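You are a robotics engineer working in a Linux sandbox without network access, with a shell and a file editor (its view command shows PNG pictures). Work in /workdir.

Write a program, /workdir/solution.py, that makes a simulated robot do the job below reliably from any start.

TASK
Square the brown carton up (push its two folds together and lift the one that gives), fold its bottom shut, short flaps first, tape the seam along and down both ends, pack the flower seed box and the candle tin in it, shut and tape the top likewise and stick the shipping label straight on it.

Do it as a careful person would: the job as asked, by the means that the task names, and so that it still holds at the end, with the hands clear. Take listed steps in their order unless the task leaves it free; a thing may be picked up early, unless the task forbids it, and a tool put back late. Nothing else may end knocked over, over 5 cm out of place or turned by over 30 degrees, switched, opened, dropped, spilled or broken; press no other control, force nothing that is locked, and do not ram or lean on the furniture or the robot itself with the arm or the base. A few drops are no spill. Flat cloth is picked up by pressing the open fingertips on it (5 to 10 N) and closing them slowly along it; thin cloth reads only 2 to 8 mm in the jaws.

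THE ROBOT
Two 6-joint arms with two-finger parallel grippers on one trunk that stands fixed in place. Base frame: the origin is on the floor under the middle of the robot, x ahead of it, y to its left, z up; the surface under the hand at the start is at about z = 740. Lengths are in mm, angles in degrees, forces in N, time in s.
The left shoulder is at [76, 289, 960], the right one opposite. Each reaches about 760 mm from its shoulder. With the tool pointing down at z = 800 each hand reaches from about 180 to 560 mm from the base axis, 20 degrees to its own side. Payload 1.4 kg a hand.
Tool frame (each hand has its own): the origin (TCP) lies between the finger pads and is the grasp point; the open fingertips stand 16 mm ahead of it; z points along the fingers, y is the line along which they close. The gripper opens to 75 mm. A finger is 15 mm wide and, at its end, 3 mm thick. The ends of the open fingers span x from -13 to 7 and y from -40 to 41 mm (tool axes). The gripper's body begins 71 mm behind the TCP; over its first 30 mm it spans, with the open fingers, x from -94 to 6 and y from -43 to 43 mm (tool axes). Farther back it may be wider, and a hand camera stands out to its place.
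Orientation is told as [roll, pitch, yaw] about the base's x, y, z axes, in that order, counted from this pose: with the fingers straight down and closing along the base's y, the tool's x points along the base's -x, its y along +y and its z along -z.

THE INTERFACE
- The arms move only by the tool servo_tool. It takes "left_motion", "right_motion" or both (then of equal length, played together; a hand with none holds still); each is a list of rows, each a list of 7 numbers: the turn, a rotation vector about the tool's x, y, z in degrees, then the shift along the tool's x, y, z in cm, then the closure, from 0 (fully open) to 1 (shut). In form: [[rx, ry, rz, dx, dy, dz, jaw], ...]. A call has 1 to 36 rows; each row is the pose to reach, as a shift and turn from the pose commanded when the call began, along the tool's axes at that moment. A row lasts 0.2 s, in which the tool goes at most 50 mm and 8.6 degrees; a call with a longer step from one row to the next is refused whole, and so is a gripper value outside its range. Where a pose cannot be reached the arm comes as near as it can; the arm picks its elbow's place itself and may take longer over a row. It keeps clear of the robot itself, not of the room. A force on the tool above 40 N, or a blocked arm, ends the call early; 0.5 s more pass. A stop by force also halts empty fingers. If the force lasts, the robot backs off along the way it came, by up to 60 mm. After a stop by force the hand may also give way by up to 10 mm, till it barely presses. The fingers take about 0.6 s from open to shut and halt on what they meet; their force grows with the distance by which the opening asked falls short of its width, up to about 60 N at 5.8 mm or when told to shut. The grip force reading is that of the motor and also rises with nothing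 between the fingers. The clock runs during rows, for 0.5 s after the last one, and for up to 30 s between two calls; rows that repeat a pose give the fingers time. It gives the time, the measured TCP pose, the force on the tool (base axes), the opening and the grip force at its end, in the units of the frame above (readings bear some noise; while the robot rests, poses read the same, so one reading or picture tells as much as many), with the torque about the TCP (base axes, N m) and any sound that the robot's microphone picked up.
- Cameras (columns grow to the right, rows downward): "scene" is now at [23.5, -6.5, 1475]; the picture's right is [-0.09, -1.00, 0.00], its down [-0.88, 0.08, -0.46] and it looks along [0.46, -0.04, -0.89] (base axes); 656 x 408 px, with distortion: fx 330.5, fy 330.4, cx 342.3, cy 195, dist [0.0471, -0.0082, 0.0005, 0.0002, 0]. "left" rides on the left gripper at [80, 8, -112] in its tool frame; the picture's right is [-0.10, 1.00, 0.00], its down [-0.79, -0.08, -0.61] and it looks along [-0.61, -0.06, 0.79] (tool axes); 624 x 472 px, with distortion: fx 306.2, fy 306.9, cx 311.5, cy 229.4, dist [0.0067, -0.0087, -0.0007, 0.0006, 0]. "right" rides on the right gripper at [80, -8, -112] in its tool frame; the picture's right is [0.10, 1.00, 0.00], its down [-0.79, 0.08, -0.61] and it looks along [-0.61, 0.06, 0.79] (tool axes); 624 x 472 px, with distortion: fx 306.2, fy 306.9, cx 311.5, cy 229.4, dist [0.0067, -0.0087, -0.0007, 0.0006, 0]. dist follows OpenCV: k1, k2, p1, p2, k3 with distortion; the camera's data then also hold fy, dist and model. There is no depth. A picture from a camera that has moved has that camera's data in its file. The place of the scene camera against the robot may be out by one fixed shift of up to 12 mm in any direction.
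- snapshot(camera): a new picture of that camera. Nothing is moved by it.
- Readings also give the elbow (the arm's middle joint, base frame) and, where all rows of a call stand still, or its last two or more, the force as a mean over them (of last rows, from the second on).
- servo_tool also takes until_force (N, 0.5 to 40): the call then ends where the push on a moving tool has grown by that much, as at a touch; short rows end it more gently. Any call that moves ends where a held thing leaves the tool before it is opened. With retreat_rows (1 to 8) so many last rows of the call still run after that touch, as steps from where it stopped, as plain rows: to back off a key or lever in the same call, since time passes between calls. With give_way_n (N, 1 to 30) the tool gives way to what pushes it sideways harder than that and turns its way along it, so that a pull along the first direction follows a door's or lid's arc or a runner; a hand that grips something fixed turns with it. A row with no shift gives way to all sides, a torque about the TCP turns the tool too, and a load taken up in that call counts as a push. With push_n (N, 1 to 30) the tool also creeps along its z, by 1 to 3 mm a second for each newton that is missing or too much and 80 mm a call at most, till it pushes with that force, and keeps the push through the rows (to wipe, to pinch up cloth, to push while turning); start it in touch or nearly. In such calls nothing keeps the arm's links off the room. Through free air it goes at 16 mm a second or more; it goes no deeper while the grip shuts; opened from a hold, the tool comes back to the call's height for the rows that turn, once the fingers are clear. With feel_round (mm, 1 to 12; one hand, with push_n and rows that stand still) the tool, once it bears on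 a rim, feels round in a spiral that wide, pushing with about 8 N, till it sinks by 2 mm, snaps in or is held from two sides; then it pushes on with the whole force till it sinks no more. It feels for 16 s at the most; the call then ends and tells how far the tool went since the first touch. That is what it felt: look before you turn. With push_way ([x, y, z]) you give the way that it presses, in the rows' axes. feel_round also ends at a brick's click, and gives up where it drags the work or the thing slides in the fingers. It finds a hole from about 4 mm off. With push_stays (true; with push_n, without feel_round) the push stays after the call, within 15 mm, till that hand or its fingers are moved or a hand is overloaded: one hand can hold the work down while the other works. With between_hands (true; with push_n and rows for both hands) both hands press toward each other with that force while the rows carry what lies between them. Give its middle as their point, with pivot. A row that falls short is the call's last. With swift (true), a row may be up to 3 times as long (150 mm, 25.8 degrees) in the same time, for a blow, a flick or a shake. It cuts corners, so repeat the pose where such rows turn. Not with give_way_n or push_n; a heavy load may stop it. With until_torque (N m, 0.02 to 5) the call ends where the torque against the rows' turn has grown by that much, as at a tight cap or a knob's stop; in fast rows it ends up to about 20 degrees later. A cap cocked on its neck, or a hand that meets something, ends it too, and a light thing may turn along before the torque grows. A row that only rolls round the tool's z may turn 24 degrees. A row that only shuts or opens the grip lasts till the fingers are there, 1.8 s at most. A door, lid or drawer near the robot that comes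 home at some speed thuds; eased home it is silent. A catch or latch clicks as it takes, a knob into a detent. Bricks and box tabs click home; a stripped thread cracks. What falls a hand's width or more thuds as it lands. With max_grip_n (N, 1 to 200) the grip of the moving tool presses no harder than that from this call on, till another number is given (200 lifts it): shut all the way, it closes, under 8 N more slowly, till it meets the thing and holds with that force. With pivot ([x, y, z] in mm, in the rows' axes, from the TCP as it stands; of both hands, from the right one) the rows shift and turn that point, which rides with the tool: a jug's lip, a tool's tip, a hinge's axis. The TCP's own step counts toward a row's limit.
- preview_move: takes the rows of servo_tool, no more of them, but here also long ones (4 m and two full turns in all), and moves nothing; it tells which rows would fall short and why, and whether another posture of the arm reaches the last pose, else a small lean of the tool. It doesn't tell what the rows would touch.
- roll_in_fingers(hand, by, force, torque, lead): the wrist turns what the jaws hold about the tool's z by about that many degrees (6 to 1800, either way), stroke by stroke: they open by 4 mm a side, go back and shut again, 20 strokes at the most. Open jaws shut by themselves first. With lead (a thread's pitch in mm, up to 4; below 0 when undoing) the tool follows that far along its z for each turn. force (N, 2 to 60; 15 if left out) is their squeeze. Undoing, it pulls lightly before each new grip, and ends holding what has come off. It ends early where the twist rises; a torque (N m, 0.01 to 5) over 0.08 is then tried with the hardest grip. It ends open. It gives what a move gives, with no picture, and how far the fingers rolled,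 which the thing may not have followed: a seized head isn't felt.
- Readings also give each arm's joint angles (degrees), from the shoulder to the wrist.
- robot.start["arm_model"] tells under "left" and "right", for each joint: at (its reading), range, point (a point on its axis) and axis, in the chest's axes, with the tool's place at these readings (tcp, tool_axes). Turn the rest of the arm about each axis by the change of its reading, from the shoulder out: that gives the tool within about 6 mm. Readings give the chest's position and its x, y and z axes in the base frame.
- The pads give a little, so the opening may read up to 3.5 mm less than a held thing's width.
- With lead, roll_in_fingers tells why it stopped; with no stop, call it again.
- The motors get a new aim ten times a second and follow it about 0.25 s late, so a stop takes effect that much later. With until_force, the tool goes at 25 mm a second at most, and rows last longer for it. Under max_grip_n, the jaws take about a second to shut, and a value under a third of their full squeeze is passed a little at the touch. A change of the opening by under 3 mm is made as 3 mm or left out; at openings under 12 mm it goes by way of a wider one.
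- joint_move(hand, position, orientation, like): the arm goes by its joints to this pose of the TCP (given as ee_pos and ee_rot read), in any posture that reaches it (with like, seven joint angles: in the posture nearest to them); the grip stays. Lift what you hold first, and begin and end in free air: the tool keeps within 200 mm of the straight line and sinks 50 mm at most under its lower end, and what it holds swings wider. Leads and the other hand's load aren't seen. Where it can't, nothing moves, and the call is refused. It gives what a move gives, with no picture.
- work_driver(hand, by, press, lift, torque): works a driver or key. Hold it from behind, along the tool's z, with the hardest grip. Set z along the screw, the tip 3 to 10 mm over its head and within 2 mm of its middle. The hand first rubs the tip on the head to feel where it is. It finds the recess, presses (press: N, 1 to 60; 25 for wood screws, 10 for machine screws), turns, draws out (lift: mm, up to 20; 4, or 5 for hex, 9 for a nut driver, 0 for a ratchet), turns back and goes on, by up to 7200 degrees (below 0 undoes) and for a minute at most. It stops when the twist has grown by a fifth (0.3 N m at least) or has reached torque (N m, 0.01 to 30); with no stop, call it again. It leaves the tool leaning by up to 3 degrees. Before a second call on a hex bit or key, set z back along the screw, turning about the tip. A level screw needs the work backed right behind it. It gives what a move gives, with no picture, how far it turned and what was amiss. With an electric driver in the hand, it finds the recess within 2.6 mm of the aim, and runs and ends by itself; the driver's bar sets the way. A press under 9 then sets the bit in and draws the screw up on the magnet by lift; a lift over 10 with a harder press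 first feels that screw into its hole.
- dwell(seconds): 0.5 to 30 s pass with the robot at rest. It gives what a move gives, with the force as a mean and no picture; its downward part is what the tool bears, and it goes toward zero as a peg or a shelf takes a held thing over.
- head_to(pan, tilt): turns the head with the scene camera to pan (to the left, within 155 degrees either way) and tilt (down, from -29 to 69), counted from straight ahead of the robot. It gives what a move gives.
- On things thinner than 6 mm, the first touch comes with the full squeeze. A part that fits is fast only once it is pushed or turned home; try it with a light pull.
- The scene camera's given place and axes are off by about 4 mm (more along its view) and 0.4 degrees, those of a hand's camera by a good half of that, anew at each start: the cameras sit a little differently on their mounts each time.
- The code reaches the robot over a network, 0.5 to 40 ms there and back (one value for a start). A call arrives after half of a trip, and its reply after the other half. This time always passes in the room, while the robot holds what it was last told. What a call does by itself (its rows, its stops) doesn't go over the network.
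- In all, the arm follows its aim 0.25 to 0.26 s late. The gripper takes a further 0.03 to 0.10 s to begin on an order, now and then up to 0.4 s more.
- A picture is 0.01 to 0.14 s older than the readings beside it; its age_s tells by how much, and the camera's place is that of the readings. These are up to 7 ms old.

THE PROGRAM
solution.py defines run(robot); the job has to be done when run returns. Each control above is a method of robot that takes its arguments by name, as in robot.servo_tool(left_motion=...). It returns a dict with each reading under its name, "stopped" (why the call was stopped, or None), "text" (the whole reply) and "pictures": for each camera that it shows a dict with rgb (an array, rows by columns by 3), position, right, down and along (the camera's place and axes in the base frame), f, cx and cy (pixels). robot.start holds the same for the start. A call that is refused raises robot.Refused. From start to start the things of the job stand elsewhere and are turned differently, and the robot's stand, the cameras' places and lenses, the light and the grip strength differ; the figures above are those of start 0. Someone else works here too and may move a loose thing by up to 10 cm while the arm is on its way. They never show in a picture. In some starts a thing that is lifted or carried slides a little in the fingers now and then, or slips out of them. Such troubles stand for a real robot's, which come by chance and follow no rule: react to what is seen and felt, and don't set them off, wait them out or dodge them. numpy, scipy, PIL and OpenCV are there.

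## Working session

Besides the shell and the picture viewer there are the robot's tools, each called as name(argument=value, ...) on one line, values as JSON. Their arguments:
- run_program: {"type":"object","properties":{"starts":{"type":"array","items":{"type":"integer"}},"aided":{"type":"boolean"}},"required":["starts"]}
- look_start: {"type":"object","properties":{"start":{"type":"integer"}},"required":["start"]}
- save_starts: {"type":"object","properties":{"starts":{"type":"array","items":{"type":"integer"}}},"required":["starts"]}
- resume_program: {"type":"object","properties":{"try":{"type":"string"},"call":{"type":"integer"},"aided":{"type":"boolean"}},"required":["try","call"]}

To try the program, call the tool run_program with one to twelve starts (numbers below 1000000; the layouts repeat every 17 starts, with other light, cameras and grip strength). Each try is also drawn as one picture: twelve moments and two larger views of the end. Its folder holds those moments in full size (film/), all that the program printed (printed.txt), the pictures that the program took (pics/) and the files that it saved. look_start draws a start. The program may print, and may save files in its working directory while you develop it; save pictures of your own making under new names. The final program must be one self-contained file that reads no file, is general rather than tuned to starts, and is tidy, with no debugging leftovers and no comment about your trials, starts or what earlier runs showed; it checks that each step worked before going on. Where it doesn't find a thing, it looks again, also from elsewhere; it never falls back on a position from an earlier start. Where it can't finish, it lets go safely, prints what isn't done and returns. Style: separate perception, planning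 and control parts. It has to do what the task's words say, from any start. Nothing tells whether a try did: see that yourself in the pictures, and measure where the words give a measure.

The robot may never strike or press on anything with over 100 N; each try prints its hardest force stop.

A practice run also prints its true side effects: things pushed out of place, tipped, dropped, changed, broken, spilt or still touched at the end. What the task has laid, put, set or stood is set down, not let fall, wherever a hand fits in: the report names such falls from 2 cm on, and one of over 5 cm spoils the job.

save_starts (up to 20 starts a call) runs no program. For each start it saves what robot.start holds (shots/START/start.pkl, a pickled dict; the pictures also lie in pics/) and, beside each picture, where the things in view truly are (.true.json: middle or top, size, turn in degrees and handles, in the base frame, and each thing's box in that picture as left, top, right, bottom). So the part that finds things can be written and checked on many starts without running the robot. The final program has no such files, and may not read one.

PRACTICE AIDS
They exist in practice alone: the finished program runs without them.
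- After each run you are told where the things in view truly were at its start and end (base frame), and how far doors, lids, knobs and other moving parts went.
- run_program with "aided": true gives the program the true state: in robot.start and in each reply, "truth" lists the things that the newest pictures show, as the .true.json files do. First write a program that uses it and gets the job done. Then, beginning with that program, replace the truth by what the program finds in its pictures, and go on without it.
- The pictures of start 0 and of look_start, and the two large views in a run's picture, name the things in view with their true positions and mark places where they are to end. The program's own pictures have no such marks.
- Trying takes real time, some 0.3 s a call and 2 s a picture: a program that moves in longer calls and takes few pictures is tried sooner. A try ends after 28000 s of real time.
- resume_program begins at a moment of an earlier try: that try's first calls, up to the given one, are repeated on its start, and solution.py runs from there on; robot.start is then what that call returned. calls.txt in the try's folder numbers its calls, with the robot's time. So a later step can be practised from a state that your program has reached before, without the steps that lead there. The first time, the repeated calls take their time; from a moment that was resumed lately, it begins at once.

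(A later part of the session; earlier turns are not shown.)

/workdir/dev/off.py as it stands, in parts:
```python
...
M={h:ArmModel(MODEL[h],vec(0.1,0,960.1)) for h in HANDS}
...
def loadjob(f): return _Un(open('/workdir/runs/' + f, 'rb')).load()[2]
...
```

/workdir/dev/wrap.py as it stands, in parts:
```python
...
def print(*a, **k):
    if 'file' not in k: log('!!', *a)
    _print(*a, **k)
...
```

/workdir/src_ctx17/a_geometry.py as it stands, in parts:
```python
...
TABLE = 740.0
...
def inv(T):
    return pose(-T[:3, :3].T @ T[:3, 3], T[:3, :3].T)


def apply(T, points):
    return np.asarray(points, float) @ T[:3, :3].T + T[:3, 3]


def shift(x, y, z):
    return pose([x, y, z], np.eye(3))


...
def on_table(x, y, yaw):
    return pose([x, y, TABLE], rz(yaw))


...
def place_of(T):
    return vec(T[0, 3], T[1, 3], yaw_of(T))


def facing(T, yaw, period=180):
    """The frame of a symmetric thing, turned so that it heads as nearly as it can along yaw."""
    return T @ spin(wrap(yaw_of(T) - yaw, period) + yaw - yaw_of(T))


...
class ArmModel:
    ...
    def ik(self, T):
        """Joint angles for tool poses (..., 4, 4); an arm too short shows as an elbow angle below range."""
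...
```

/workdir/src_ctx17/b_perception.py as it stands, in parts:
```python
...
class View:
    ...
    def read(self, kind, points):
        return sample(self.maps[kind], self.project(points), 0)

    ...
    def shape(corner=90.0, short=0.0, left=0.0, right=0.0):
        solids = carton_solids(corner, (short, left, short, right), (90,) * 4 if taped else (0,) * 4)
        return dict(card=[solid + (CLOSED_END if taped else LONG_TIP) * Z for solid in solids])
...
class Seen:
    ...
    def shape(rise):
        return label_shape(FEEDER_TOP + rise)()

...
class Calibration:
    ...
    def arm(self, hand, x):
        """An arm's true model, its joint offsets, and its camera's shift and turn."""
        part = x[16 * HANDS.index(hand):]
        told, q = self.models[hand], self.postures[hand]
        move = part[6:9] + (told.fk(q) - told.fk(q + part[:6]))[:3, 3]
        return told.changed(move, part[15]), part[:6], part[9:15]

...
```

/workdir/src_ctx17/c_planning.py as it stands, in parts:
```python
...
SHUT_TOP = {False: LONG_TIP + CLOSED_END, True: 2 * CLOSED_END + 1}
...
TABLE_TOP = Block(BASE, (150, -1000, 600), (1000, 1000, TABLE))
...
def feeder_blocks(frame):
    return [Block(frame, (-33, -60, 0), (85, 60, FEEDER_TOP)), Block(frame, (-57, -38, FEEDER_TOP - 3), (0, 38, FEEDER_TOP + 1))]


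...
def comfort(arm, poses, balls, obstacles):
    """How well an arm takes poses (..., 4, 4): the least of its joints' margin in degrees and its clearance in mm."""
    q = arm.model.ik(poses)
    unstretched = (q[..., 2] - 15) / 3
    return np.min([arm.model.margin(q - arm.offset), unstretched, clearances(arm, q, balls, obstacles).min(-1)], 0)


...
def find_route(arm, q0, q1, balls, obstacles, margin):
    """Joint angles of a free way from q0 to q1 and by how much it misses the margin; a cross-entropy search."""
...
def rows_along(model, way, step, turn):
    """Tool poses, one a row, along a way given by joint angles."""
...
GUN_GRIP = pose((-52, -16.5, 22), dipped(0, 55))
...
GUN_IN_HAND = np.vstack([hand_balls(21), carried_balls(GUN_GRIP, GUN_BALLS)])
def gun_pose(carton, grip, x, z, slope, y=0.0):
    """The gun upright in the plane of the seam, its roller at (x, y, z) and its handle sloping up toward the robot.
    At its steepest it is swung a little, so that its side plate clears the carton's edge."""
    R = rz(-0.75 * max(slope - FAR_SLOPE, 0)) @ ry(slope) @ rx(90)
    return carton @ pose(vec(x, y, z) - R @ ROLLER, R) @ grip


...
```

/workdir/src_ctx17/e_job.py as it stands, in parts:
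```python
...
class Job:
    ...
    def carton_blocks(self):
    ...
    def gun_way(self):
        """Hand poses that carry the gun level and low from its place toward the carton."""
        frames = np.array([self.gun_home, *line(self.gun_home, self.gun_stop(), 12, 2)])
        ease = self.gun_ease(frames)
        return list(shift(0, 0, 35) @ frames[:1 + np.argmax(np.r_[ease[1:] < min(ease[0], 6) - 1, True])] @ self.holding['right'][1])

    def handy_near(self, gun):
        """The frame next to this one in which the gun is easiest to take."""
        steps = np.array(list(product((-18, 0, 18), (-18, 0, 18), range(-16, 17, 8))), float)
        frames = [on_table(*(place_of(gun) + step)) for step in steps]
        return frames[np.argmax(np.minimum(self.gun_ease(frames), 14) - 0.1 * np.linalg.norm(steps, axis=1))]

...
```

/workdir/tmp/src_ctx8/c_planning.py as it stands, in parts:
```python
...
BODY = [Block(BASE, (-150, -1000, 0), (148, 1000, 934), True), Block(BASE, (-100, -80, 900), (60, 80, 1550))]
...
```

```bash
cd /workdir && sed -n 1,215p src/c_planning.py; echo ......; sed -n 405,470p src/c_planning.py
```

```text
# ======================================================================================== planning

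FINGER = ((16, -4, 3), (0, -20, 7), (-18, -40, 13), (-35, -60, 19), (-55, -80, 26), (-72, -90, 28))
NOTHING = np.zeros((0, 4))
SHUT_TOP = {False: LONG_TIP + CLOSED_END, True: 2 * CLOSED_END + 1}


def hand_balls(gap):
    """Balls (x, y, z, radius) in the tool frame that cover the hand."""
    balls = []
    for (z, back, thick), side in product(FINGER, (-1, 1)):
        balls += [(x, side * (gap + thick) / 2, z - 1, 1) for x in np.linspace(back, 6, 2 - back // 35)[1:-1]]
        balls += [(x, side * (gap / 2 + t), z - 1, 1) for x in (back, 6) for t in (0, thick)]
    balls += [(x, y, z, 2) for x in (-92, -44, 4) for y in (-41, 0, 41) for z in (-74, -92)]
    balls += [(-44, 0, z, 33) for z in (-110, -140)]
    balls += [(x, 0, -115, 10) for x in (5, 25, 45, 65)] + [(88, y, -116, 17) for y in (-6, 6)]
    return np.array(balls, float)


def arm_balls(model, q, balls):
    """Centres and radii of the balls that cover a tool and, last, its arm, for joint angles (..., 6)."""
    T, joints = model.chain(q)
    tool = np.einsum('...ij,nj->...ni', T[..., :3, :3], balls[:, :3]) + T[..., None, :3, 3]
    weights, radii = [], []
    for link, shares, radius in ((0, (0.4, 0.7, 1), 55), (1, (0.25, 0.5, 0.75, 1), 45), (2, (0.5, 1), 42)):
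        weights += [np.eye(4)[link] * (1 - s) + np.eye(4)[link + 1] * s for s in shares]
        radii += [radius] * len(shares)
    return np.concatenate([tool, np.array(weights) @ joints], -2), np.r_[balls[:, 3], radii]


def arm_solids(model, q, gap, carried, own):
    """Convex solids that cover what a camera sees of an arm; own tells that it is this hand's camera."""
    T, joints = model.chain(q)
    solids = [np.array([(x, side * (gap / 2 + t), z + 2) for z, back, thick in FINGER for x in (back - 2, 9) for t in (-2, thick + 2)])
              for side in (-1, 1)]
    solids.append(corners((-97, -max(46, gap / 2 + 31), -95), (9, max(46, gap / 2 + 31), -68)))
    if own:
        return [apply(T, solid) for solid in solids]
    solids += [corners((-80, -36, -170), (-8, 36, -92)), corners((0, -24, -134), (106, 24, -98))]
    solids += [corners(ball[:3] - ball[3], ball[:3] + ball[3]) for ball in carried]
    cube = corners((-42,) * 3, (42,) * 3)
    return [apply(T, solid) for solid in solids] + [np.vstack([a + cube, b + cube]) for a, b in zip(joints, joints[1:])]


class Block:
    """A box-shaped obstacle between two corners given in its frame."""

    def __init__(self, frame, low, high):
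        self.back = inv(frame @ shift(*(vec(*low) + vec(*high)) / 2))
        self.half = np.abs(vec(*high) - vec(*low)) / 2

    def distance(self, points):
        d = np.abs(apply(self.back, points)) - self.half
        return np.linalg.norm(np.maximum(d, 0), axis=-1) + np.minimum(d.max(-1), 0)


class OtherArm:
    """An arm as an obstacle for the other one."""

    def __init__(self, model, q, gap, carried):
        balls = [(x, side * (gap / 2 + y), z, r) for side in (-1, 1)
                 for x, y, z, r in ((-3, 2, 4, 14), (-15, 5, -25, 25), (-55, 8, -62, 36), (-15, 8, -65, 32))]
        balls += [(-44, 0, -105, 45), (-44, 0, -140, 36), (20, 0, -115, 14), (50, 0, -115, 14), (88, 0, -116, 25), *carried]
        self.centres, self.radii = arm_balls(model, q, np.array(balls, float))

    def distance(self, points):
        square = (points ** 2).sum(-1)[..., None] - 2 * points @ self.centres.T + (self.centres ** 2).sum(-1)
        return (np.sqrt(np.maximum(square, 0)) - self.radii).min(-1)


STAND, MAST = BODY = [Block(BASE, (-300, -428, 0), (158, 428, 856)), Block(BASE, (-100, -60, 850), (20, 60, 1550))]
TABLE_TOP = Block(BASE, (150, -1000, 600), (1000, 1000, TABLE))
LOW_THINGS = Block(BASE, (150, -1000, 600), (1000, 1000, TABLE + 85))


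def poster_blocks(frame):
    """The leaning poster and the parcels at the back of the table."""
    return [Block(frame @ pose((0, 0, 0), ry(28)), (0, -220, 0), (300, 220, 320)),
            Block(BASE, (frame[0, 3] + 120, -1000, 0), (1200, 1000, TABLE + 200))]


def wall_block(edge):
    """The wall that may stand beyond the table's left edge."""
    return Block(BASE, (-500, edge + 60, 0), (1500, edge + 500, 2000))


def feeder_blocks(frame):
    return [Block(frame, (-33, -60, 0), (85, 60, FEEDER_TOP)), Block(frame, (-57, -38, FEEDER_TOP - 3), (0, 38, FEEDER_TOP + 1))]


def roll_blocks(frame, height=55):
    return [Block(frame @ spin(turn), (-53, -15, 0), (53, 15, height)) for turn in range(0, 180, 30)]


def gun_blocks(frame):
    return [Block(frame, (-153, -27, 0), (-25, -6, 42)), Block(frame, (70, -63, 0), (153, 0, 56)), *roll_blocks(frame @ shift(39, 8, 0))]


def carton_block(frame, height):
    return Block(frame, (-115, -80, 0), (115, 80, height))


def carton_room(frames, obstacles):
    """How far the standing carton keeps from obstacles in all of these frames."""
    outline = patch((-115, -80), (115, 80))
    points = np.vstack([apply(frame, outline + z * Z) for frame in frames for z in (20, FEEDER_TOP)])
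    return min(obstacle.distance(points).min() for obstacle in obstacles)


def self_room(model, q):
    """How far the hand is from where the robot stops it, short of its stand and of its own upper arm."""
    guarded = np.array([(0, 30, 0, 22), (0, -30, 0, 22), (-33, 15, -68, 59), (-33, -15, -68, 59), (85, 0, -114, 20), (-44, 0, -150, 49)])
    centres = arm_balls(model, q, guarded)[0][..., :len(guarded), :]
    joints, shares = model.chain(q)[1], np.linspace(0, 1, 7)[:, None]
    upper = joints[..., :1, :] * (1 - shares) + joints[..., 1:2, :] * shares
    from_arm = np.linalg.norm(centres[..., None, :] - upper[..., None, :, :], axis=-1).min(-1) - 45
    from_foot = np.linalg.norm(np.maximum(centres - model.foot, (-np.inf, -np.inf, 0)), axis=-1) - 54
    return (np.min([STAND.distance(centres), from_arm, from_foot], 0) - guarded[:, 3]).min(-1)


def clearances(arm, q, balls, obstacles):
    """Distance of an arm from the robot itself and from each obstacle (last axis), for joint angles (..., 6)."""
    centres, radii = arm_balls(arm.model, q, balls)
    return np.stack([self_room(arm.told, q - arm.offset) - 12, *[(o.distance(centres) - radii).min(-1) for o in obstacles]], -1)


def comfort(arm, poses, balls, obstacles):
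    """How well an arm takes poses (..., 4, 4): the least of its joints' margin in degrees and its clearance in mm."""
    q = arm.model.ik(poses)
    unstretched = (q[..., 2] - 15) / 3
    return np.min([arm.model.margin(q - arm.offset), unstretched, clearances(arm, q, balls, obstacles).min(-1)], 0)


def best_of(arm, options, costs, gap, obstacles, enough=10.0):
    """Index and comfort of the best among lists of poses; a cost weighs like a degree or mm of comfort."""
    ease = comfort(arm, np.array(options), hand_balls(gap), obstacles).min(-1)
    best = int(np.argmax(np.minimum(ease, enough) + 2 * np.minimum(ease, 2) - np.asarray(costs, float)))
    return best, ease[best]


def find_route(arm, q0, q1, balls, obstacles, margin):
    """Joint angles of a free way from q0 to q1 and by how much it misses the margin; a cross-entropy search."""
    model = arm.model
    ends = np.minimum(clearances(arm, np.array([q0, q1]), balls, obstacles) - 1, margin)
    places = model.fk(np.array([q0, q1]))[:, :3, 3]
    knots = vec(0, 0.12, 0.37, 0.63, 0.88, 1)
    spread = np.array([np.interp(np.linspace(0, 1, 33), knots, w) for w in np.eye(6)]).T
    straight = q0 + knots[:, None] * (q1 - q0)
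    low, high = model.lo + arm.offset + 4, model.hi + arm.offset - 4

    def judge(ways):
        q = spread @ ways
        away = np.linalg.norm(model.fk(q)[..., None, :3, 3] - places, axis=-1)
        need = np.minimum((ends + 0.25 * away[..., None]).min(-2), margin)
        short = np.maximum(need - clearances(arm, q, balls, obstacles), 0).max(-1)
        return short.max(-1), np.sqrt((np.diff(ways, axis=-2) ** 2).sum((-1, -2))) + 4 * short.sum(-1) + 10 * short.max(-1)

    best, (miss, _) = straight, judge(straight)
    random = np.random.default_rng(0)
    for width in (12, 25, 40):
        mean, sigma = straight[1:-1], np.full((4, 6), float(width))
        for turn in range(12):
            if miss < 2 and (turn == 0 or turn > 4):
                break
            noise = 0.7 * random.normal(size=(30, 4, 6)) + 0.7 * random.normal(size=(30, 1, 6))
            ways = np.repeat(straight[None], 30, 0)
            ways[:, 1:-1] = np.clip(mean + sigma * noise, low, high)
            ways[0] = best
            misses, costs = judge(ways)
            order = np.argsort(costs)[:6]
            best, miss = ways[order[0]], misses[order[0]]
            mean, sigma = ways[order, 1:-1].mean(0), 0.5 * sigma + 0.5 * ways[order, 1:-1].std(0)
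    return best, miss


def rows_along(model, way, step, turn):
    """Tool poses, one a row, along a way given by joint angles."""
    fine = np.concatenate([np.linspace(a, b, 20, endpoint=False) for a, b in zip(way, way[1:])] + [way[-1:]])
    T = model.fk(fine)
    turned = np.degrees(np.linalg.norm(np.diff(T[:, :3, :3], axis=0), axis=(1, 2)) / math.sqrt(2))
    effort = np.maximum(np.linalg.norm(np.diff(T[:, :3, 3], axis=0), axis=1) / step, turned / turn)
    effort = np.r_[0, np.cumsum(np.maximum(effort, np.abs(np.diff(fine, axis=0)).max(1) / (1.3 * turn)) + 1e-6)]
    shares = np.linspace(0, 1, math.ceil(1.15 * effort[-1]) + 2)[1:]
    marks = effort[-1] * (shares - 0.08 * np.sin(2 * math.pi * shares))
    return list(model.fk(np.column_stack([np.interp(marks, effort, column) for column in fine.T])))


# Poses of the hands for each piece of work, in the frame of the thing that is worked on.

PARK = dict(left=pose((215, 300, 1000), from_rpy((0, -5, 0))), right=pose((200, -520, 990), from_rpy((0, -5, -50))))
CAMERA, SIGHT = vec(80, 0, -112), unit((-0.3, 0, 0.95))


def dipped(heading, pitch, roll=0.0):
    """Tool axes that point along a heading and down by pitch, the camera on the lower side."""
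    return rz(heading) @ ry(pitch) @ aim(X, -Z) @ rz(roll)


def fingertip(frame, point, R):
    """The pose that puts the tip of the shut fingers at a point of a frame."""
    return frame @ pose(np.asarray(point, float) - R @ vec(1.5, 0, 15), R)


def pad(frame, point, R, y):
    """The pose that puts the end of the finger pad that stands at y in the tool at a point of a frame."""
    return frame @ pose(np.asarray(point, float) - R @ vec(1.5, y, 15.5), R)


def heading_from(arm, point):
    return math.degrees(math.atan2(point[1] - arm.model.foot[1], point[0] - arm.model.foot[0]))


def viewing_poses(arm, target, obstacles, count, distances=(250, 400)):
    """Poses, as different as can be, from which a hand's camera looks at a point without the arm being stretched."""
    random = np.random.default_rng(count)
......
    return {hand: pad(carton, (x, side * (78.3 + out), z), pitch @ rz(-side * 42) @ aim(X, -Z), side * OPENING / 2)
            for hand, side in SIDE.items()}


TUMBLE = ((-88, 115, 35), (-88, 140, 38), (-88, 180, 48), (-88, 220, 62), (-80, 245, 75), (-20, 235, 80), (25, 210, 80), (25, 197, 80))

GUN_GRIP = pose((-52, -16.5, 22), dipped(0, 55))
OVER_GUN = shift(-18, 0, 78)
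HANDLE_GRIPS = np.array([pose((x, -16.5, 24 + abs(roll) / 6), rx(roll) @ dipped(heading, pitch)) for roll in (0, 10, -10, 22, -22)
                         for x, heading, pitch in [*product((-60, -95, -130), (0,), (55, 70, 40, 85)), (-115, 180, 70), (-115, 180, 85)]])
GUN_BALLS = np.array([(x, -16.5, 29, 18) for x in (-140, -115, -90)] + [(105, -30, 29, 32), (141, -51, 15, 16), (141, -51, 43, 16)]
                     + [(39 + 30 * sincos(a)[0], 8 + 30 * sincos(a)[1], 29, 34) for a in range(0, 360, 60)], float)


def carried_balls(grip, balls):
    """Balls given in a thing's frame, in the frame of the tool that holds it with this grip."""
    return np.c_[apply(inv(grip), balls[:, :3]), balls[:, 3]]


GUN_IN_HAND = np.vstack([hand_balls(21), carried_balls(GUN_GRIP, GUN_BALLS)])


def gun_pose(carton, grip, x, z, slope, y=0.0):
    """The gun upright in the plane of the seam, its roller at (x, y, z) and its handle sloping up toward the robot.
    At its steepest it is swung a little, so that its side plate clears the carton's edge."""
    R = rz(-0.75 * max(slope - FAR_SLOPE, 0)) @ ry(slope) @ rx(90)
    return carton @ pose(vec(x, y, z) - R @ ROLLER, R) @ grip


def slid_grip(grip, aside):
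    """The grip that explains a roller which is that far to the side, by a small shift and a turn in the fingers."""
    slide = np.clip(aside / 2, -6, 6)
    turn = pose((0, 0, 0), ry(-math.degrees((aside - slide) / (ROLLER[0] - grip[0, 3]))))
    return inv(shift(*grip[:3, 3] + slide * Z) @ turn @ shift(*-grip[:3, 3])) @ grip


def straddle_pose(carton, hold, x, y, z):
    """The open left hand with a fingertip on each long flap; a hold is a place on the seam, a heading and a pitch."""
    return fingertip(carton, (hold[0] + x, y, z), dipped(*hold[1:]))


def plan_slide(arms, start, goal, top, obstacles):
    """The hand that best slides the carton from one frame to another, and its pose on the carton's top."""
    plans = []
    for hand, heading, pitch in product(HANDS, (20, 35), (65, 56, 47)):
        hold = straddle_pose(BASE, (0, -SIDE[hand] * heading, pitch), 0, 0, top + 2)
        poses = np.array([shift(0, 0, z) @ frame @ hold for frame in (start, goal) for z in (0, 75)])
        plans.append((min(comfort(arms[hand], poses, hand_balls(OPENING), obstacles).min(), 20) + 0.1 * (pitch - heading), hand, hold))
    return max(plans, key=lambda plan: plan[0])[1:]


FIRST_HOLD, SECOND_HOLD = (-32, -35, 46), (58, -65, 40)
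DEEP_SLOPE, FAR_SLOPE, NEAR_SLOPE = 76.0, 70.0, 44.0


def top_slope(x):
    return np.interp(x, (-76, -56, 56, 112), (NEAR_SLOPE + 3, NEAR_SLOPE + 5, FAR_SLOPE - 4, FAR_SLOPE))


def taping_key_poses(carton, upright):
    top = SHUT_TOP[upright]
    right = [(142, -50, FAR_SLOPE), (128, -62, DEEP_SLOPE), (127, 16, FAR_SLOPE), (56, 9, top_slope(56)), (-56, 9, top_slope(-56)),
             (-133, 16, NEAR_SLOPE), (-133, -17, NEAR_SLOPE), (-123, -60, NEAR_SLOPE), (-140, -55, NEAR_SLOPE + 8)]
    return dict(right=[gun_pose(carton, GUN_GRIP, x, top + z, slope) for x, z, slope in right],
                left=[straddle_pose(carton, hold, 0, 0, top + z) for hold, z in ((FIRST_HOLD, 70), (FIRST_HOLD, 0), (SECOND_HOLD, 0))])
```

```bash
cd /workdir && grep -n "^def \|^class \|^    def \|^[A-Z_, ]* = " src/a_geometry.py | cut -c1-150; cat dev/off.py; cat dev/mk.sh; cat dev/x_peek.py dev/x_sync.py; ls dev
```

```text
21:TABLE = 740.0
22:HANDS = ('left', 'right')
23:SIDE = dict(left=1, right=-1)
24:OTHER = dict(left='right', right='left')
25:OPENING = 75.0
26:X, Y, Z = np.eye(3)
27:BASE = np.eye(4)
30:class Trouble(Exception):
34:def vec(*a):
38:def unit(v):
43:def sincos(a):
47:def wrap(a, period=360):
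51:def rotv(v):
56:def logr(R):
61:def rx(a):
65:def ry(a):
69:def rz(a):
73:def pose(p, R):
74:    T = np.eye(4)
80:def inv(T):
84:def apply(T, points):
88:def shift(x, y, z):
92:def spin(yaw):
96:def on_table(x, y, yaw):
100:def yaw_of(T):
104:def place_of(T):
108:def facing(T, yaw, period=180):
113:def apart(A, B, reach=100.0):
118:def nudge(T, six):
122:def difference(A, B):
128:def from_rpy(r):
132:def to_rpy(R):
136:def aim(z, x_hint):
143:def blend(A, B, s):
144:    R = A[:3, :3] @ rotv(s * logr(A[:3, :3].T @ B[:3, :3]))
148:def line(A, B, step=40.0, turn=7.0, rows=0):
155:def corners(low, high):
159:def cylinder(x, y, radius, low, high):
164:class ArmModel:
166:    USED = [0, 1, 3, 4, 5, 6]
167:    HOME = vec(0, 0, 90, 0, 90, 0)
169:    def __init__(self, model, chest):
172:        T = np.eye(4)
178:            T = T @ pose(p - rotv(a * d) @ p, rotv(a * d))
189:    def chain(self, q):
206:        T = np.zeros(np.shape(a1) + (4, 4))
211:    def fk(self, q):
214:    def ik(self, T):
216:        T = np.asarray(T, float)
233:    def jacobian(self, q, at=(0, 0, 0)):
235:        T = self.fk(q + np.vstack([np.zeros(6), 0.01 * np.eye(6)]))
239:    def torques(self, q, force, at=(0, 0, 0)):
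243:    def bent(self, q):
247:    def margin(self, q):
250:    def changed(self, move, extra):
import pickle, json, glob, sys, os, time
for f in sorted(glob.glob('/workdir/src/[a-e]_*.py')): exec(compile(open(f).read(), f, 'exec'))
exec(open('/workdir/dev/model.py').read())
np.set_printoptions(precision=1,suppress=True,linewidth=170)
M={h:ArmModel(MODEL[h],vec(0.1,0,960.1)) for h in HANDS}
_b=open('/workdir/dev/base.py').read(); exec(_b[_b.index('def loadpic'):])
def draw(v,items,zoom=1,box=None):
    im=cv2.resize(v.rgb,None,fx=zoom,fy=zoom,interpolation=cv2.INTER_CUBIC)
    for layers,frame in items:
        for kind,solids in layers.items():
            m=np.zeros(im.shape[:2],np.uint8)
            for s in solids: cv2.fillConvexPoly(m,cv2.convexHull((((v.project(apply(frame,s))+.5)*zoom-.5)*16).astype(np.int32)),1,shift=4)
            im[(m-cv2.erode(m,np.ones((3,3),np.uint8),borderValue=1))>0]=dict(card=(255,0,0),thing=(0,0,255),green=(255,255,0)).get(kind,(255,0,255))
    if box is not None: im=im[int(box[1]*zoom):int(box[3]*zoom),int(box[0]*zoom):int(box[2]*zoom)]
    return im.copy()
def crop(v,layers,frame,size=330,pad=12):
    p=v.project(apply(frame,np.vstack([s for ss in layers.values() for s in ss]))); c=(p.min(0)+p.max(0))/2; r=np.ptp(p,axis=0).max()/2+pad
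    lo=np.maximum(c-r,0); return draw(v,[(layers,frame)],size/2/r,(*lo,*(lo+2*r)))
class _Un(pickle.Unpickler):
    def persistent_load(s, n): return None if n in ('robot', 'None') else globals()[n]
def loadjob(f): return _Un(open('/workdir/runs/' + f, 'rb')).load()[2]
def sceneview(job, f):
    v = View(loadpic('/workdir/runs/' + f), 'scene'); v.T = job.rig.calibration.camera(v); return v
def calviews(run):
    """batches of (views, true flat carton frame) of a run"""
    import re
    job = loadjob(run + '/state0.pkl'); d = f'/workdir/runs/{run}/pics/'
    mount = {h: inv(job.rig.arm[h].reading) @ View(loadpic(d + f'000_{h}.png'), h).told for h in HANDS}
    fs = sorted(glob.glob(d + '*.png'), key=lambda f: int(os.path.basename(f).split('_')[0]))[3:]
    kinds = ''.join(os.path.basename(f).split('_')[1][0] for f in fs); out = []
    truths = []
    for l in open(f'/workdir/runs/{run}/log.txt'):
        m = re.search(r'c\[(-?\d+), (-?\d+), \d+\] y(-?\d+)', l)
        if m: last = [float(x) for x in m.groups()]
        if ' add ' in l: truths.append(last)
    for m, t in zip(re.finditer('l{3,}r{3,}s', kinds), truths):
        vs = []
        for f in fs[m.start():m.end()]:
            n = os.path.basename(f)[:-4].split('_')[1]; v = View(loadpic(f), n)
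            if n != 'scene': v.tool = v.told @ inv(mount[n])
            vs.append(v)
        out.append((vs[-1:] + vs[:-1], on_table(*t)))
    return job, out
def picat(run, call):
    """file of the last picture taken up to that call"""
    n = sum(1 for l in open(f'/workdir/runs/{run}/calls.txt') if l.split()[0].isdigit() and int(l.split()[0]) <= call and 'snapshot' in l)
    fs = sorted(glob.glob(f'/workdir/runs/{run}/pics/*.png'), key=lambda f: int(os.path.basename(f).split('_')[0]))
    total = sum('snapshot' in l for l in open(f'/workdir/runs/{run}/calls.txt'))
    return fs[len(fs) - 1 - (total - n)][len('/workdir/runs/'):]
def handview(job, run, call):
    f = picat(run, call); n = os.path.basename(f)[:-4].split('_')[1]; v = View(loadpic('/workdir/runs/' + f), n)
    if n != 'scene':
        j0 = loadjob(run + '/state0.pkl')
        v.tool = v.told @ inv(inv(j0.rig.arm[n].reading) @ View(loadpic(f'/workdir/runs/{run}/pics/000_{n}.png'), n).told)
    v.T = job.rig.calibration.camera(v); return v
#!/bin/bash
# mk.sh last verbose_steps(comma list) [resume pkl] [extra.py] | mk.sh final
cd /workdir
if [ "$1" = final ]; then cat src/[a-e]_*.py > solution.py; else
(cat src/[a-e]_*.py; echo "LAST, VERBOSE, RESUME = $1, [$2], '/workdir/runs/$3'"; cat dev/wrap.py $4) > solution.py; fi
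python3 -m py_compile solution.py; python3 -m pyflakes solution.py 2>/dev/null | head
def run(robot):
    s = robot.start
    _print({k: s[k] for k in s if k.endswith(('ee_pos', 'grip_width', 't_force'))})
    for c in ('right', 'left', 'scene'): r = robot.snapshot(camera=c); _print(brief(r['truth']))
def fixup(job):
    job.rig.take(job.rig.robot.start); job.view = None
    for h in HANDS: job.rig.resync(h, False); job.rig.arm[h].gap = job.rig.arm[h].width
    job.flaps = (88, 48, 48)
b.sh
base.py
base_old.py
cam.py
ctl.py
ctl0.py
dbg.py
dry.py
ed.py
exp1.py
exp10.py
exp11.py
exp12.py
exp13.py
exp14.py
exp15.py
exp16.py
exp17.py
exp18.py
exp19.py
exp2.py
exp20.py
exp21.py
exp22.py
exp23.py
exp24.py
exp25.py
exp26.py
exp27.py
exp28.py
exp29.py
exp3.py
exp30.py
exp4.py
exp5.py
exp6.py
exp7.py
exp8.py
exp9.py
exp9b.py
kin.py
kin_old.py
lg.sh
lib1.py
mk.sh
model.py
names.py
off.py
per.py
plan.py
rips.py
rl.sh
show.py
tape.py
wall.py
wrap.py
x_body.py
x_fold.py
x_gun.py
x_label.py
x_lead.py
x_learn.py
x_once.py
x_peek.py
x_probe.py
x_slide.py
x_sq.py
x_sync.py
x_text.py
```

```bash
cd /workdir; ls runs/129_start170/pics | grep png | sort -n | tail -22 | tr '\n' ' '; ls runs/129_start163/pics | grep png | sort -n | tail -6| tr '\n' ' '; cat dev/show.py; cat dev/wrap.py; sed -n 160,256p src/a_geometry.py
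```

```text
652_scene.png 654_scene.png 656_scene.png 658_scene.png 660_scene.png 662_scene.png 673_left.png 677_left.png 683_left.png 689_left.png 696_scene.png 698_scene.png 700_scene.png 702_scene.png 711_left.png 722_left.png 732_left.png 738_left.png 747_scene.png 749_scene.png 751_scene.png 753_scene.png 662_scene.png 664_scene.png 666_scene.png 668_scene.png 670_scene.png 672_scene.png #!/usr/bin/env python3
"""show.py out cols scale files... ; hand pictures are turned upright; file:x0,y0,x1,y1 crops"""
import sys, cv2, numpy as np, os
out, cols, sc = sys.argv[1], int(sys.argv[2]), float(sys.argv[3])
ims = []
for f in sys.argv[4:]:
    crop = None
    if ':' in f:
        f, c = f.split(':'); crop = list(map(int, c.split(',')))
    im = cv2.imread(f)
    if ('_left' in f or '_right' in f) and not os.environ.get('RAW'): im = im[::-1, ::-1].copy()
    if crop: im = im[crop[1]:crop[3], crop[0]:crop[2]]
    im = cv2.resize(im, None, fx=sc, fy=sc, interpolation=cv2.INTER_CUBIC if sc > 1 else cv2.INTER_AREA)
    cv2.putText(im, os.path.basename(f)[:-4], (3, 14), 0, 0.5, (0, 255, 255), 1)
    ims.append(im)
h = max(i.shape[0] for i in ims); w = max(i.shape[1] for i in ims)
ims = [cv2.copyMakeBorder(i, 0, h - i.shape[0], 0, w - i.shape[1], 0) for i in ims]
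while len(ims) % cols: ims.append(np.zeros_like(ims[0]))
cv2.imwrite(out, np.vstack([np.hstack(ims[i:i + cols]) for i in range(0, len(ims), cols)]))


# ---- dev wrapper
import pickle, os, time, traceback
np.set_printoptions(precision=1, suppress=True, linewidth=200)
LOG = open('log.txt', 'w')
def log(*a):
    print(f'{CLOCK[0]} {CLOCK[1]:.0f}s', *a, file=LOG, flush=True)
CLOCK = [0, 0.0]
TRUTH = {}
class Proxy:
    def __init__(s, robot): s._r = robot; s.start = robot.start; s.Refused = robot.Refused
    def __getattr__(s, n):
        f = getattr(s._r, n)
        def call(**k):
            r = f(**k); CLOCK[0] += 1
            if 'time_s' in r: CLOCK[1] = r['time_s']
            if n == 'preview_move' and 'fall short' in r['text']: log('SHORT', r['text'][:170])
            if n == 'servo_tool' and 'out of reach' in r['text']: log('REACH', r['text'][r['text'].index('out of reach') - 11:][:190].split(chr(10))[0])
            if n == 'joint_move': log('RESYNC', k['hand'])
            if r.get('stopped'):
                log('STOP', r['stopped'][:150], *[(h, ints(r[h + '_ee_pos']), ints(r[h + '_ee_rot']), 'F', ints(r[h + '_force']), 'q', ints(r[h + '_joint angles'])) for h in HANDS if h + '_motion' in k])
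                if 'blocked' in r['stopped']: pickle.dump((k, {x: r[x] for x in r if x != 'pictures'}, s.before), open(f'blocked{CLOCK[0]}.pkl', 'wb'))
            if 'left_ee_pos' in r: s.before = {x: r[x] for x in r if x != 'pictures'}
            if r.get('heard') and r['heard'] not in ('rip', 'snap'): log('HEARD', r['heard'])
            if n == 'snapshot':
                TRUTH.update({t['name']: t for t in r.get('truth') or []}); s.last = r
                if k['camera'] == 'scene' and r.get('truth'): log('   pic', brief(r['truth']))
            if n == 'servo_tool':
                s.forces = {h: np.array(r[h + '_force']) for h in HANDS}
                for h in HANDS:
                    if np.linalg.norm(s.forces[h]) > 28: log('FORCE', h, ints(s.forces[h]), 'at', ints(r[h + '_ee_pos']), 'q', ints(r[h + '_joint angles']))
            return r
        return call
def brief(truth):
    out = {}
    for t in truth:
        n = t['name']
        if 'now' in t:
            k = ''.join(x[0] for x in n.split()[2:4]).upper().replace('W', 'w'); v = t['now']
            if k == 'Bw': v = 180 - v
            if k[1] == 'w': k = 'w'
            if abs(v) > 1.5: out[k] = f'{k}={v:.0f}'
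        elif n == 'brown carton': out['~'] = f"c{[int(x) for x in t['centre']]} y{t['yaw']:.0f} t{t['tilt']}"
    return ' '.join(out[k] for k in sorted(out))
def true_of(name):
    t = TRUTH.get(name)
    return vec(*t['centre'][:2], t['yaw']) if t else None
def traced(cls, name, show):
    f = getattr(cls, name)
    def g(self, *a, **k):
        r = f(self, *a, **k); m = show(self, r, *a, **k)
        if m is not None: log(name, *m)
        return r
    setattr(cls, name, g)
traced(Job, 'find', lambda j, r, name, *a, **k: (name, place_of(r.frame), np.round(r.extra), f'q{r.quality:.2f}', *(['true', true_of(name)] if name in TRUTH else [])))
traced(Job, 'approach', lambda j, r, hand, name, *a: (hand, name, place_of(r)))
traced(Job, 'observe', lambda j, r, *a: (r,) if len(a) > 1 else None)
traced(Rig, 'held_up', lambda g, r, hand, by: (ints(g.arm[hand].lag),))
traced(Rig, 'grip', lambda g, r, hand, f: (hand, r, g.robot.before[hand + '_grip_force'], ints(g.arm[hand].lag)))
traced(Rig, 'insist', lambda g, r, ways, *a, **k: [f'{g.arm[h].push @ w:.0f}N {g.arm[h].lag @ w:.0f}/{ints(g.arm[h].lag)}' for h, w in ways.items()])
traced(Calibration, 'extended', lambda _, r, *a: (lambda c: (c.places[-1] - true_of('brown carton') if TRUTH else c.places[-1], ''.join(n[0] for n in r[1]), 'L', c.x[:6], c.x[6:9], round(c.x[15], 1), 'R', c.x[16:22], c.x[22:25], round(c.x[31], 1), round(c.x[38], 3)))(r[0]))
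traced(Job, 'plan_places', lambda j, r: ([place_of(getattr(j.places, k)).round().astype(int).tolist() for k in ('flat', 'bottom_across', 'bottom_along', 'top_across', 'top_along')],))
traced(Job, 'best_grip', lambda j, r, hand, item, *a: (hand, item.name, round(r[1], 1)))
traced(Taping, 'roll', lambda t, r, x, z, *a, **k: (round(x), z, (t.roller() - [0, 0, t.top]).round(), ''.join(w[0] for w in r)))
_find_label, _plan_label = find_label, plan_label
def find_label(v, f):
    r = _find_label(v, f); log('label', place_of(r), 'z', round(r[2, 3] - TABLE, 1)); return r
_refine, _tape_length, _find_roller = refine, tape_length, find_roller
def tape_length(*a):
    r = _tape_length(*a); log('tape length', round(r - LONG)); return r
def find_roller(*a):
    r = _find_roller(*a); log('roller off', r); return r
def refine(*a, **k):
    r = _refine(*a, **k)
    import sys
    if sys._getframe(1).f_code.co_name in ('confirm', 'approach', 'descend', 'find_roller'): log('  refit', f'q{r.quality:.2f} d{apart(r.frame, a[2]):.0f}')
    return r
STEP = [0]
def ints(v): return ','.join(str(int(round(x))) for x in v)
traced(Rig, 'play', lambda g, r, paths, *a, **k: [f"{h[0].upper()} {ints(apply(g.arm[h].pose, g.arm[h].point))} lag {ints(g.arm[h].lag)} F {ints(g.robot.forces[h])} |" for h in paths] if STEP[0] in VERBOSE else None)
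def touch(g, r, paths, *a, **k):
    tips = {h: apply(g.arm[h].goal, (1.5, 0, 15))[2] - TABLE for h in paths}
    if len(paths) == 2 and max(tips.values()) < 2 and g.left.push[2] < -1.5:
        return ['TOUCH'] + [(apply(g.arm[h].pose, (1.5, 0, 15)) - apply(g.arm[h].goal, (1.5, 0, 15)) * (1, 1, 0) - TABLE * Z) for h in HANDS]
traced(Rig, 'play', touch)
_settle = Rig.settle
def settle(g, *hs, **k):
    try: _settle(g, *hs, **k)
    except Trouble: log('settle', *[(h, ints(g.arm[h].goal[:3, 3]), 'lag', ints(g.arm[h].lag), ints(g.arm[h].q - g.arm[h].offset)) for h in hs]); raise
Rig.settle = settle
_print = print
def print(*a, **k):
    if 'file' not in k: log('!!', *a)
    _print(*a, **k)
class Pick(pickle.Pickler):
    def persistent_id(s, o):
        if isinstance(o, Proxy): return 'robot'
        if callable(o) and getattr(o, '__name__', '') in globals() and not isinstance(o, type): return o.__name__
        if isinstance(o, type) and globals().get(o.__name__) is o: return o.__name__
        if isinstance(o, View): return 'None'
def run(robot):
    robot = Proxy(robot); first = 0
    if robot.start['time_s'] > 0.5:
        class Un(pickle.Unpickler):
            def persistent_load(s, n): return robot if n == 'robot' else None if n == 'None' else globals()[n]
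        first, CLOCK[:], job = Un(open(RESUME, 'rb')).load()
        fresh = make_items()
        for a, b in zip(job.items, fresh): a.way, a.lean, a.force, a.off_middle = b.way, b.lean, b.force, b.off_middle
        if first <= 6: job.rig.calibration.tips = {}
        job.rest = dict(PARK)
        job.__dict__.setdefault('drags', 0); job.__dict__.setdefault('squarings', 0); 'poster' in job.__dict__ and setattr(job, 'backdrop', poster_blocks(job.poster)); job.__dict__.setdefault('short_leans', (0, 0)); job.__dict__.setdefault('label_pressed', False)
        if 'fixup' in globals(): fixup(job)
    else:
        job = Job(robot)
    steps = job.steps()
    for i, (name, step) in list(enumerate(steps))[first:LAST]:
        Pick(open(f'state{i}.pkl', 'wb')).dump((i, CLOCK, job))
        STEP[0] = i; log('== step', i, name); _print(f'[{i}:{CLOCK[0]}]', end=' ')
        try:
            if not job.attempt(step):
                print('not done:', name); return
        except Exception:
            print(traceback.format_exc()[-700:]); return
    Pick(open(f'state{i + 1}.pkl', 'wb')).dump((i + 1, CLOCK, job))
    print('end', CLOCK)
    a = np.radians(np.arange(0, 360, 15))
    return np.vstack([np.c_[x + radius * np.cos(a), y + radius * np.sin(a), np.full(24, z)] for z in (low, high)])


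class ArmModel:
    """Forward and closed-form inverse kinematics of one arm, in the base frame."""
    USED = [0, 1, 3, 4, 5, 6]
    HOME = vec(0, 0, 90, 0, 90, 0)

    def __init__(self, model, chest):
        at = np.array(model['at'], float)[self.USED]
        self.lo, self.hi = np.array(model['range'], float)[self.USED].T
        T = np.eye(4)
        points, axes = [], []
        for i, d in zip(self.USED, self.HOME - at):
            p, a = np.array(model['point'][i]) + chest, unit(model['axis'][i])
            points.append(T[:3, :3] @ p + T[:3, 3])
            axes.append(np.round(T[:3, :3] @ a))
            T = T @ pose(p - rotv(a * d) @ p, rotv(a * d))
        tcp = T[:3, :3] @ (np.array(model['tcp']) + chest) + T[:3, 3]
        self.sign = vec(axes[0][2], 1, 1, 1, axes[4][2], axes[5][0])
        self.foot = vec(points[0][0], points[0][1], points[1][2])
        self.shoulder = points[1][0] - points[0][0]
        self.upper = points[2][2] - points[1][2]
        fore = points[3] - points[2]
        self.fore, self.crank = math.hypot(fore[0], fore[2]), math.atan2(fore[2], fore[0])
        self.link = points[4][0] - points[3][0]
        self.tip = vec(points[5][2] - tcp[2], 0, tcp[0] - points[4][0])

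    def chain(self, q):
        """Tool poses and the shoulder, elbow, wrist and hand joints for joint angles (..., 6)."""
        a1, a2, a3, a4, a5, a6 = np.moveaxis(np.radians(np.asarray(q, float) - self.HOME) * self.sign, -1, 0)
        zero = np.zeros_like(a1)
        out = np.stack([np.cos(a1), np.sin(a1), zero], -1)
        side = np.stack([-np.sin(a1), np.cos(a1), zero], -1)

        def dip(a):
            return out * np.cos(a)[..., None] - vec(0, 0, 1) * np.sin(a)[..., None]

        shoulder = self.foot + self.shoulder * out
        elbow = shoulder + self.upper * dip(a2 - math.pi / 2)
        wrist = elbow + self.fore * dip(a2 + a3 - self.crank)
        ahead, under = dip(a2 + a3 + a4), dip(a2 + a3 + a4 + math.pi / 2)
        hand = wrist + self.link * ahead
        z = ahead * np.cos(a5)[..., None] + side * np.sin(a5)[..., None]
        x = under * np.cos(a6)[..., None] + np.cross(z, under) * np.sin(a6)[..., None]
        T = np.zeros(np.shape(a1) + (4, 4))
        T[..., :3, :] = np.stack([x, np.cross(z, x), z, hand + self.tip[0] * x + self.tip[2] * z], -1)
        T[..., 3, 3] = 1
        return T, np.stack([shoulder, elbow, wrist, hand], -2)

    def fk(self, q):
        return self.chain(q)[0]

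    def ik(self, T):
        """Joint angles for tool poses (..., 4, 4); an arm too short shows as an elbow angle below range."""
        T = np.asarray(T, float)
        x, z = T[..., :3, 0], T[..., :3, 2]
        hand = T[..., :3, 3] - self.tip[0] * x - self.tip[2] * z - self.foot
        a1 = np.arctan2(hand[..., 1], hand[..., 0])
        c, s = np.cos(a1), np.sin(a1)
        a5 = np.arcsin(np.clip(z[..., 1] * c - z[..., 0] * s, -1, 1))
        pitch = np.arctan2(-z[..., 2], z[..., 0] * c + z[..., 1] * s)
        r = np.hypot(hand[..., 0], hand[..., 1]) - self.shoulder - self.link * np.cos(pitch)
        h = hand[..., 2] + self.link * np.sin(pitch)
        cos = (r * r + h * h - self.upper ** 2 - self.fore ** 2) / (2 * self.upper * self.fore)
        bend = np.arccos(np.clip(cos, -1, 1)) - np.maximum(cos - 1, 0)
        a2 = np.arctan2(r, h) - np.arctan2(self.fore * np.sin(bend), self.upper + self.fore * np.cos(bend))
        a3 = bend - math.pi / 2 + self.crank
        under = np.stack([-np.sin(pitch) * c, -np.sin(pitch) * s, -np.cos(pitch)], -1)
        a6 = np.arctan2((x * np.cross(z, under)).sum(-1), (x * under).sum(-1))
        return np.degrees(np.stack([a1, a2, a3, pitch - a2 - a3, a5, a6], -1)) * self.sign + self.HOME

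    def jacobian(self, q, at=(0, 0, 0)):
        """Millimetres that a point of the tool goes for each degree of each joint (6, 3)."""
        T = self.fk(q + np.vstack([np.zeros(6), 0.01 * np.eye(6)]))
        p = T[:, :3, 3] + T[:, :3, :3] @ np.asarray(at, float)
        return 100 * (p[1:] - p[0])

    def torques(self, q, force, at=(0, 0, 0)):
        """Joint torques (N m) that make a point of the tool push with this force."""
        return self.jacobian(q, at) @ np.asarray(force, float) / (1000 * math.radians(1))

    def bent(self, q):
        """Nearly the same pose with the elbow kept from going straight, where it may turn over."""
        return q + max(24 - q[2], 0) * vec(0, -0.5, 1, -0.5, 0, 0)

    def margin(self, q):
        return np.minimum(q - self.lo, self.hi - q).min(-1)

    def changed(self, move, extra):
        """The same arm with its foot moved and a longer tool."""
        other = copy.copy(self)
        other.foot, other.tip = self.foot + move, self.tip + extra * Z
        return other
```

```bash
cd /workdir && P=runs/129_start170/pics; python3 dev/show.py tmp/a.png 2 1 $P/673_left.png $P/689_left.png && python3 dev/show.py tmp/b.png 2 4 $P/652_scene.png:140,230,300,370 runs/129_start163/pics/666_scene.png:330,90,490,230 && python3 -c "
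import cv2,numpy as np
a=cv2.imread('tmp/a.png');b=cv2.imread('tmp/b.png');b=cv2.resize(b,(a.shape[1],int(b.shape[0]*a.shape[1]/b.shape[1])));cv2.imwrite('tmp/a.png',np.vstack([a,b]))
exec(open('dev/off.py').read()); print(M['right'].lo,M['right'].hi,M['right'].tip,M['right'].upper,M['right'].fore,M['right'].link,M['right'].foot)"
```

```text
[-148.  -88.    2.  -88.    2. -118.] [173. 118. 175.  88. 178. 118.] [ 44.    0.  166.3] 264.0195342372007 252.1956779660618 73.9800935551059 [  60.1 -300.   960.1]
```

View /workdir/tmp/a.png

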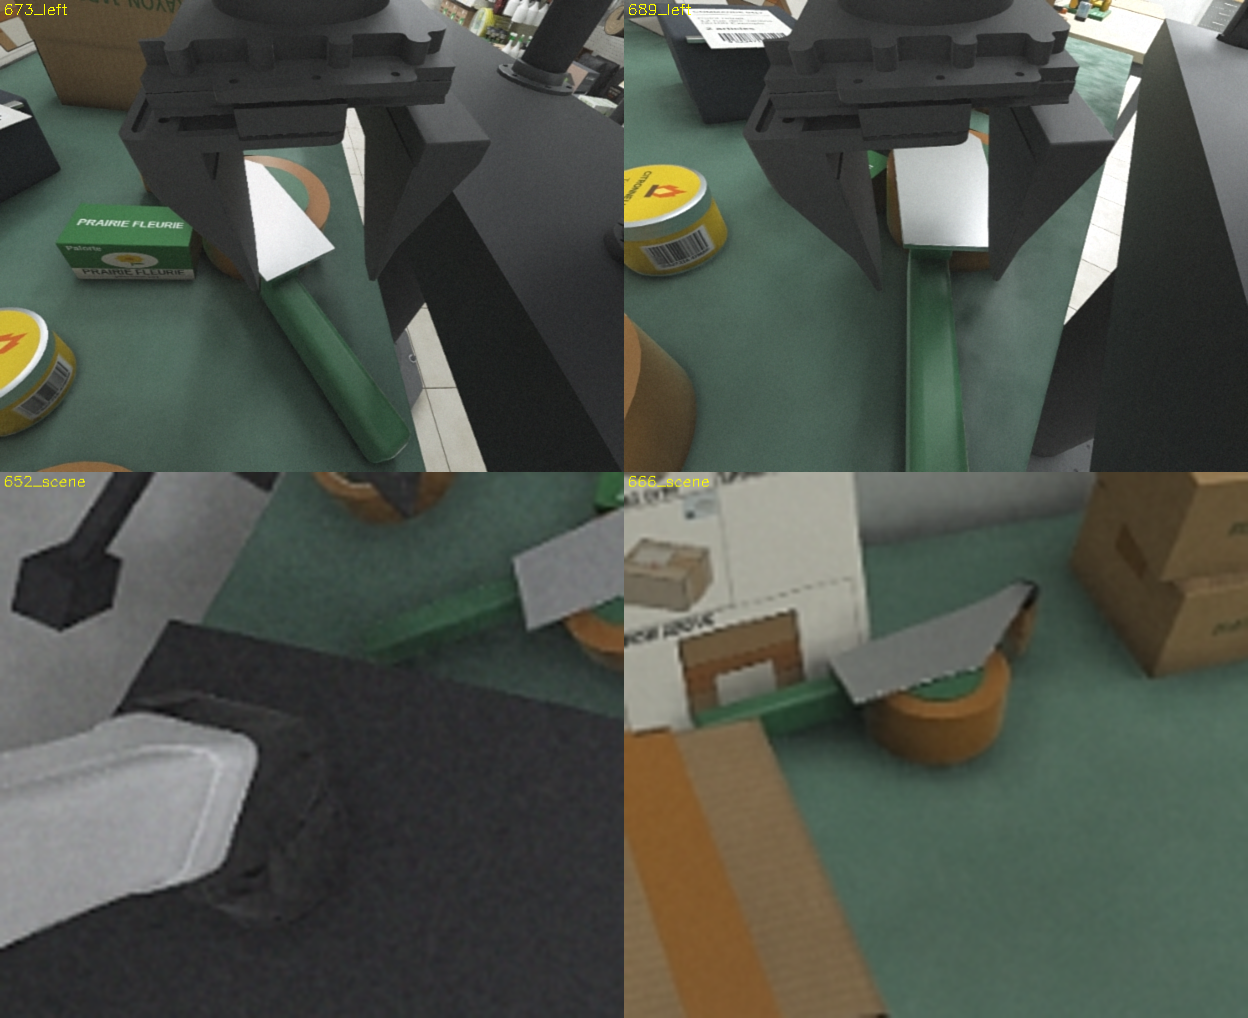

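```bash
cd /workdir && cat > tmp/route.py <<'E'
exec(open('/workdir/dev/off.py').read())
job=loadjob('129_start163/state10.pkl'); arm=job.rig.right
carton=facing(job.carton.frame,0); top=SHUT_TOP[False]
job.flaps=(88,90,90); job.gun_home=job.handy_near(job.gun); job.holding['right']=None,GUN_GRIP
print(place_of(carton),place_of(job.gun_home))
obst=[TABLE_TOP,*job.tall,*feeder_blocks(job.feeder),*job.carton_blocks(),*BODY]
def show(A,B):
    way,miss=find_route(arm,arm.model.ik(A),arm.model.ik(B),GUN_IN_HAND,obst,25)
    rows=rows_along(arm.model,way,25,5); print('miss',miss,len(rows))
    for T in rows[::3]:
        G=T@inv(GUN_GRIP); c=apply(G,(20,-5,28)); print(' com',c-TABLE*Z,'tilt',round(np.degrees(np.arccos(G[2,2]))),'q',arm.model.ik(T).round())
A=gun_pose(carton,GUN_GRIP,-150,top+35,56); W=job.gun_way(); show(A,W[-1]); print(len(W))
show(W[-1],gun_pose(carton,GUN_GRIP,150,top+25,62))
print('level poses by com place')
for z in (top+55,120,63):
  print('z',z)
  for x in (460,420,380,340,300):
    print(x,[max((int(comfort(arm,on_table(x,y,yaw)@shift(-20,5,z-28)@GUN_GRIP,GUN_IN_HAND,obst)),yaw) for yaw in (-20,0,20,40)) for y in (-60,-140,-220,-300,-380,-460)])
E
python3 tmp/route.py
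```

```text
[ 431.7 -137.9    0.7] [ 442.2 -559.8   13.8]
miss 0.0 43
 com [ 256.8 -143.5  342.9] tilt 89 q [  0. -43. 126.  62.  36.  89.]
 com [ 271.1 -154.6  351.6] tilt 86 q [ -2. -42. 125.  60.  37.  84.]
 com [ 287.6 -169.4  363.1] tilt 82 q [ -4. -42. 123.  59.  40.  79.]
 com [ 306.7 -190.1  379. ] tilt 76 q [ -7. -41. 120.  57.  42.  72.]
 com [ 327.2 -218.4  400.8] tilt 69 q [-11. -41. 117.  55.  46.  63.]
 com [ 369.4 -249.7  409.7] tilt 60 q [-13. -36. 117.  47.  52.  52.]
 com [ 418.  -286.4  416. ] tilt 49 q [-14. -30. 116.  36.  59.  39.]
 com [ 472.9 -273.4  395.1] tilt 41 q [-10. -20. 117.  22.  62.  26.]
 com [ 507.7 -267.6  342.4] tilt 34 q [ -8. -11. 121.  11.  64.  13.]
 com [ 510.4 -329.5  282. ] tilt 25 q [-14.  -7. 126.   6.  69.   1.]
 com [ 498.1 -382.8  228.4] tilt 17 q [-20.  -3. 131.   2.  73.  -9.]
 com [ 477.  -400.   172.3] tilt 12 q [-22.   1. 136.  -2.  75. -14.]
 com [ 453.5 -399.5  125.1] tilt 7 q [-24.   4. 141.  -5.  75. -17.]
 com [ 431.3 -396.8   90.4] tilt 3 q [-24.   7. 145.  -8.  76. -19.]
 com [ 410.  -392.9   63. ] tilt 0 q [-25.  10. 148. -10.  76. -21.]
16
miss 0.0 27
 com [ 417.7 -390.6   66.9] tilt 2 q [-25.  10. 147.  -9.  75. -19.]
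 com [ 443.7 -381.2   81.3] tilt 9 q [-23.  12. 140.  -4.  72. -11.]
 com [ 478.3 -364.6  104.1] tilt 18 q [-20.  14. 131.   3.  68.  -0.]
 com [ 519.2 -336.3  138.5] tilt 31 q [-17.  17. 119.  13.  63.  15.]
 com [ 555.6 -295.4  182.7] tilt 47 q [-13.  21. 104.  25.  56.  33.]
 com [ 577.  -247.7  229.6] tilt 62 q [-8. 25. 88. 37. 49. 51.]
 com [ 582.1 -203.5  270.9] tilt 74 q [-5. 28. 75. 47. 44. 67.]
 com [ 577.5 -170.1  301.5] tilt 82 q [-2. 31. 66. 55. 39. 78.]
 com [ 570.4 -147.6  322.1] tilt 88 q [-0. 33. 59. 60. 36. 86.]
level poses by com place
z 234.25
460 [(18, 40), (18, 40), (18, 40), (34, -20), (34, -20), (32, -20)]
420 [(18, 40), (18, 40), (18, 40), (36, -20), (36, 0), (35, -20)]
380 [(18, 40), (18, 40), (18, 40), (37, -20), (38, -20), (37, -20)]
340 [(18, 40), (18, 40), (18, 40), (28, 20), (39, 0), (38, -20)]
300 [(18, 40), (18, 0), (18, 40), (22, 40), (26, 20), (33, 0)]
z 120
460 [(-53, 0), (-95, 40), (-65, -20), (8, -20), (40, -20), (38, -20)]
420 [(-49, 20), (-95, 40), (-65, -20), (10, -20), (39, 20), (39, 0)]
380 [(-41, 40), (-95, 40), (-66, -20), (13, -20), (36, 40), (36, 20)]
340 [(-40, 40), (-87, 40), (-66, -20), (10, -20), (36, 40), (38, 20)]
300 [(-35, 40), (-69, -20), (-49, 20), (-3, 40), (28, 40), (39, 20)]
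z 63
460 [(-53, 0), (-97, 0), (-65, -20), (7, -20), (30, 40), (30, 20)]
420 [(-55, 20), (-97, 40), (-65, -20), (10, -20), (30, 40), (30, 40)]
380 [(-45, 20), (-97, 20), (-66, -20), (0, 20), (30, 40), (29, 40)]
340 [(-40, 40), (-87, 40), (-66, -20), (-3, 40), (30, 40), (30, 20)]
300 [(-35, 40), (-69, -20), (-49, 20), (-17, 40), (15, 40), (21, 20)]
```

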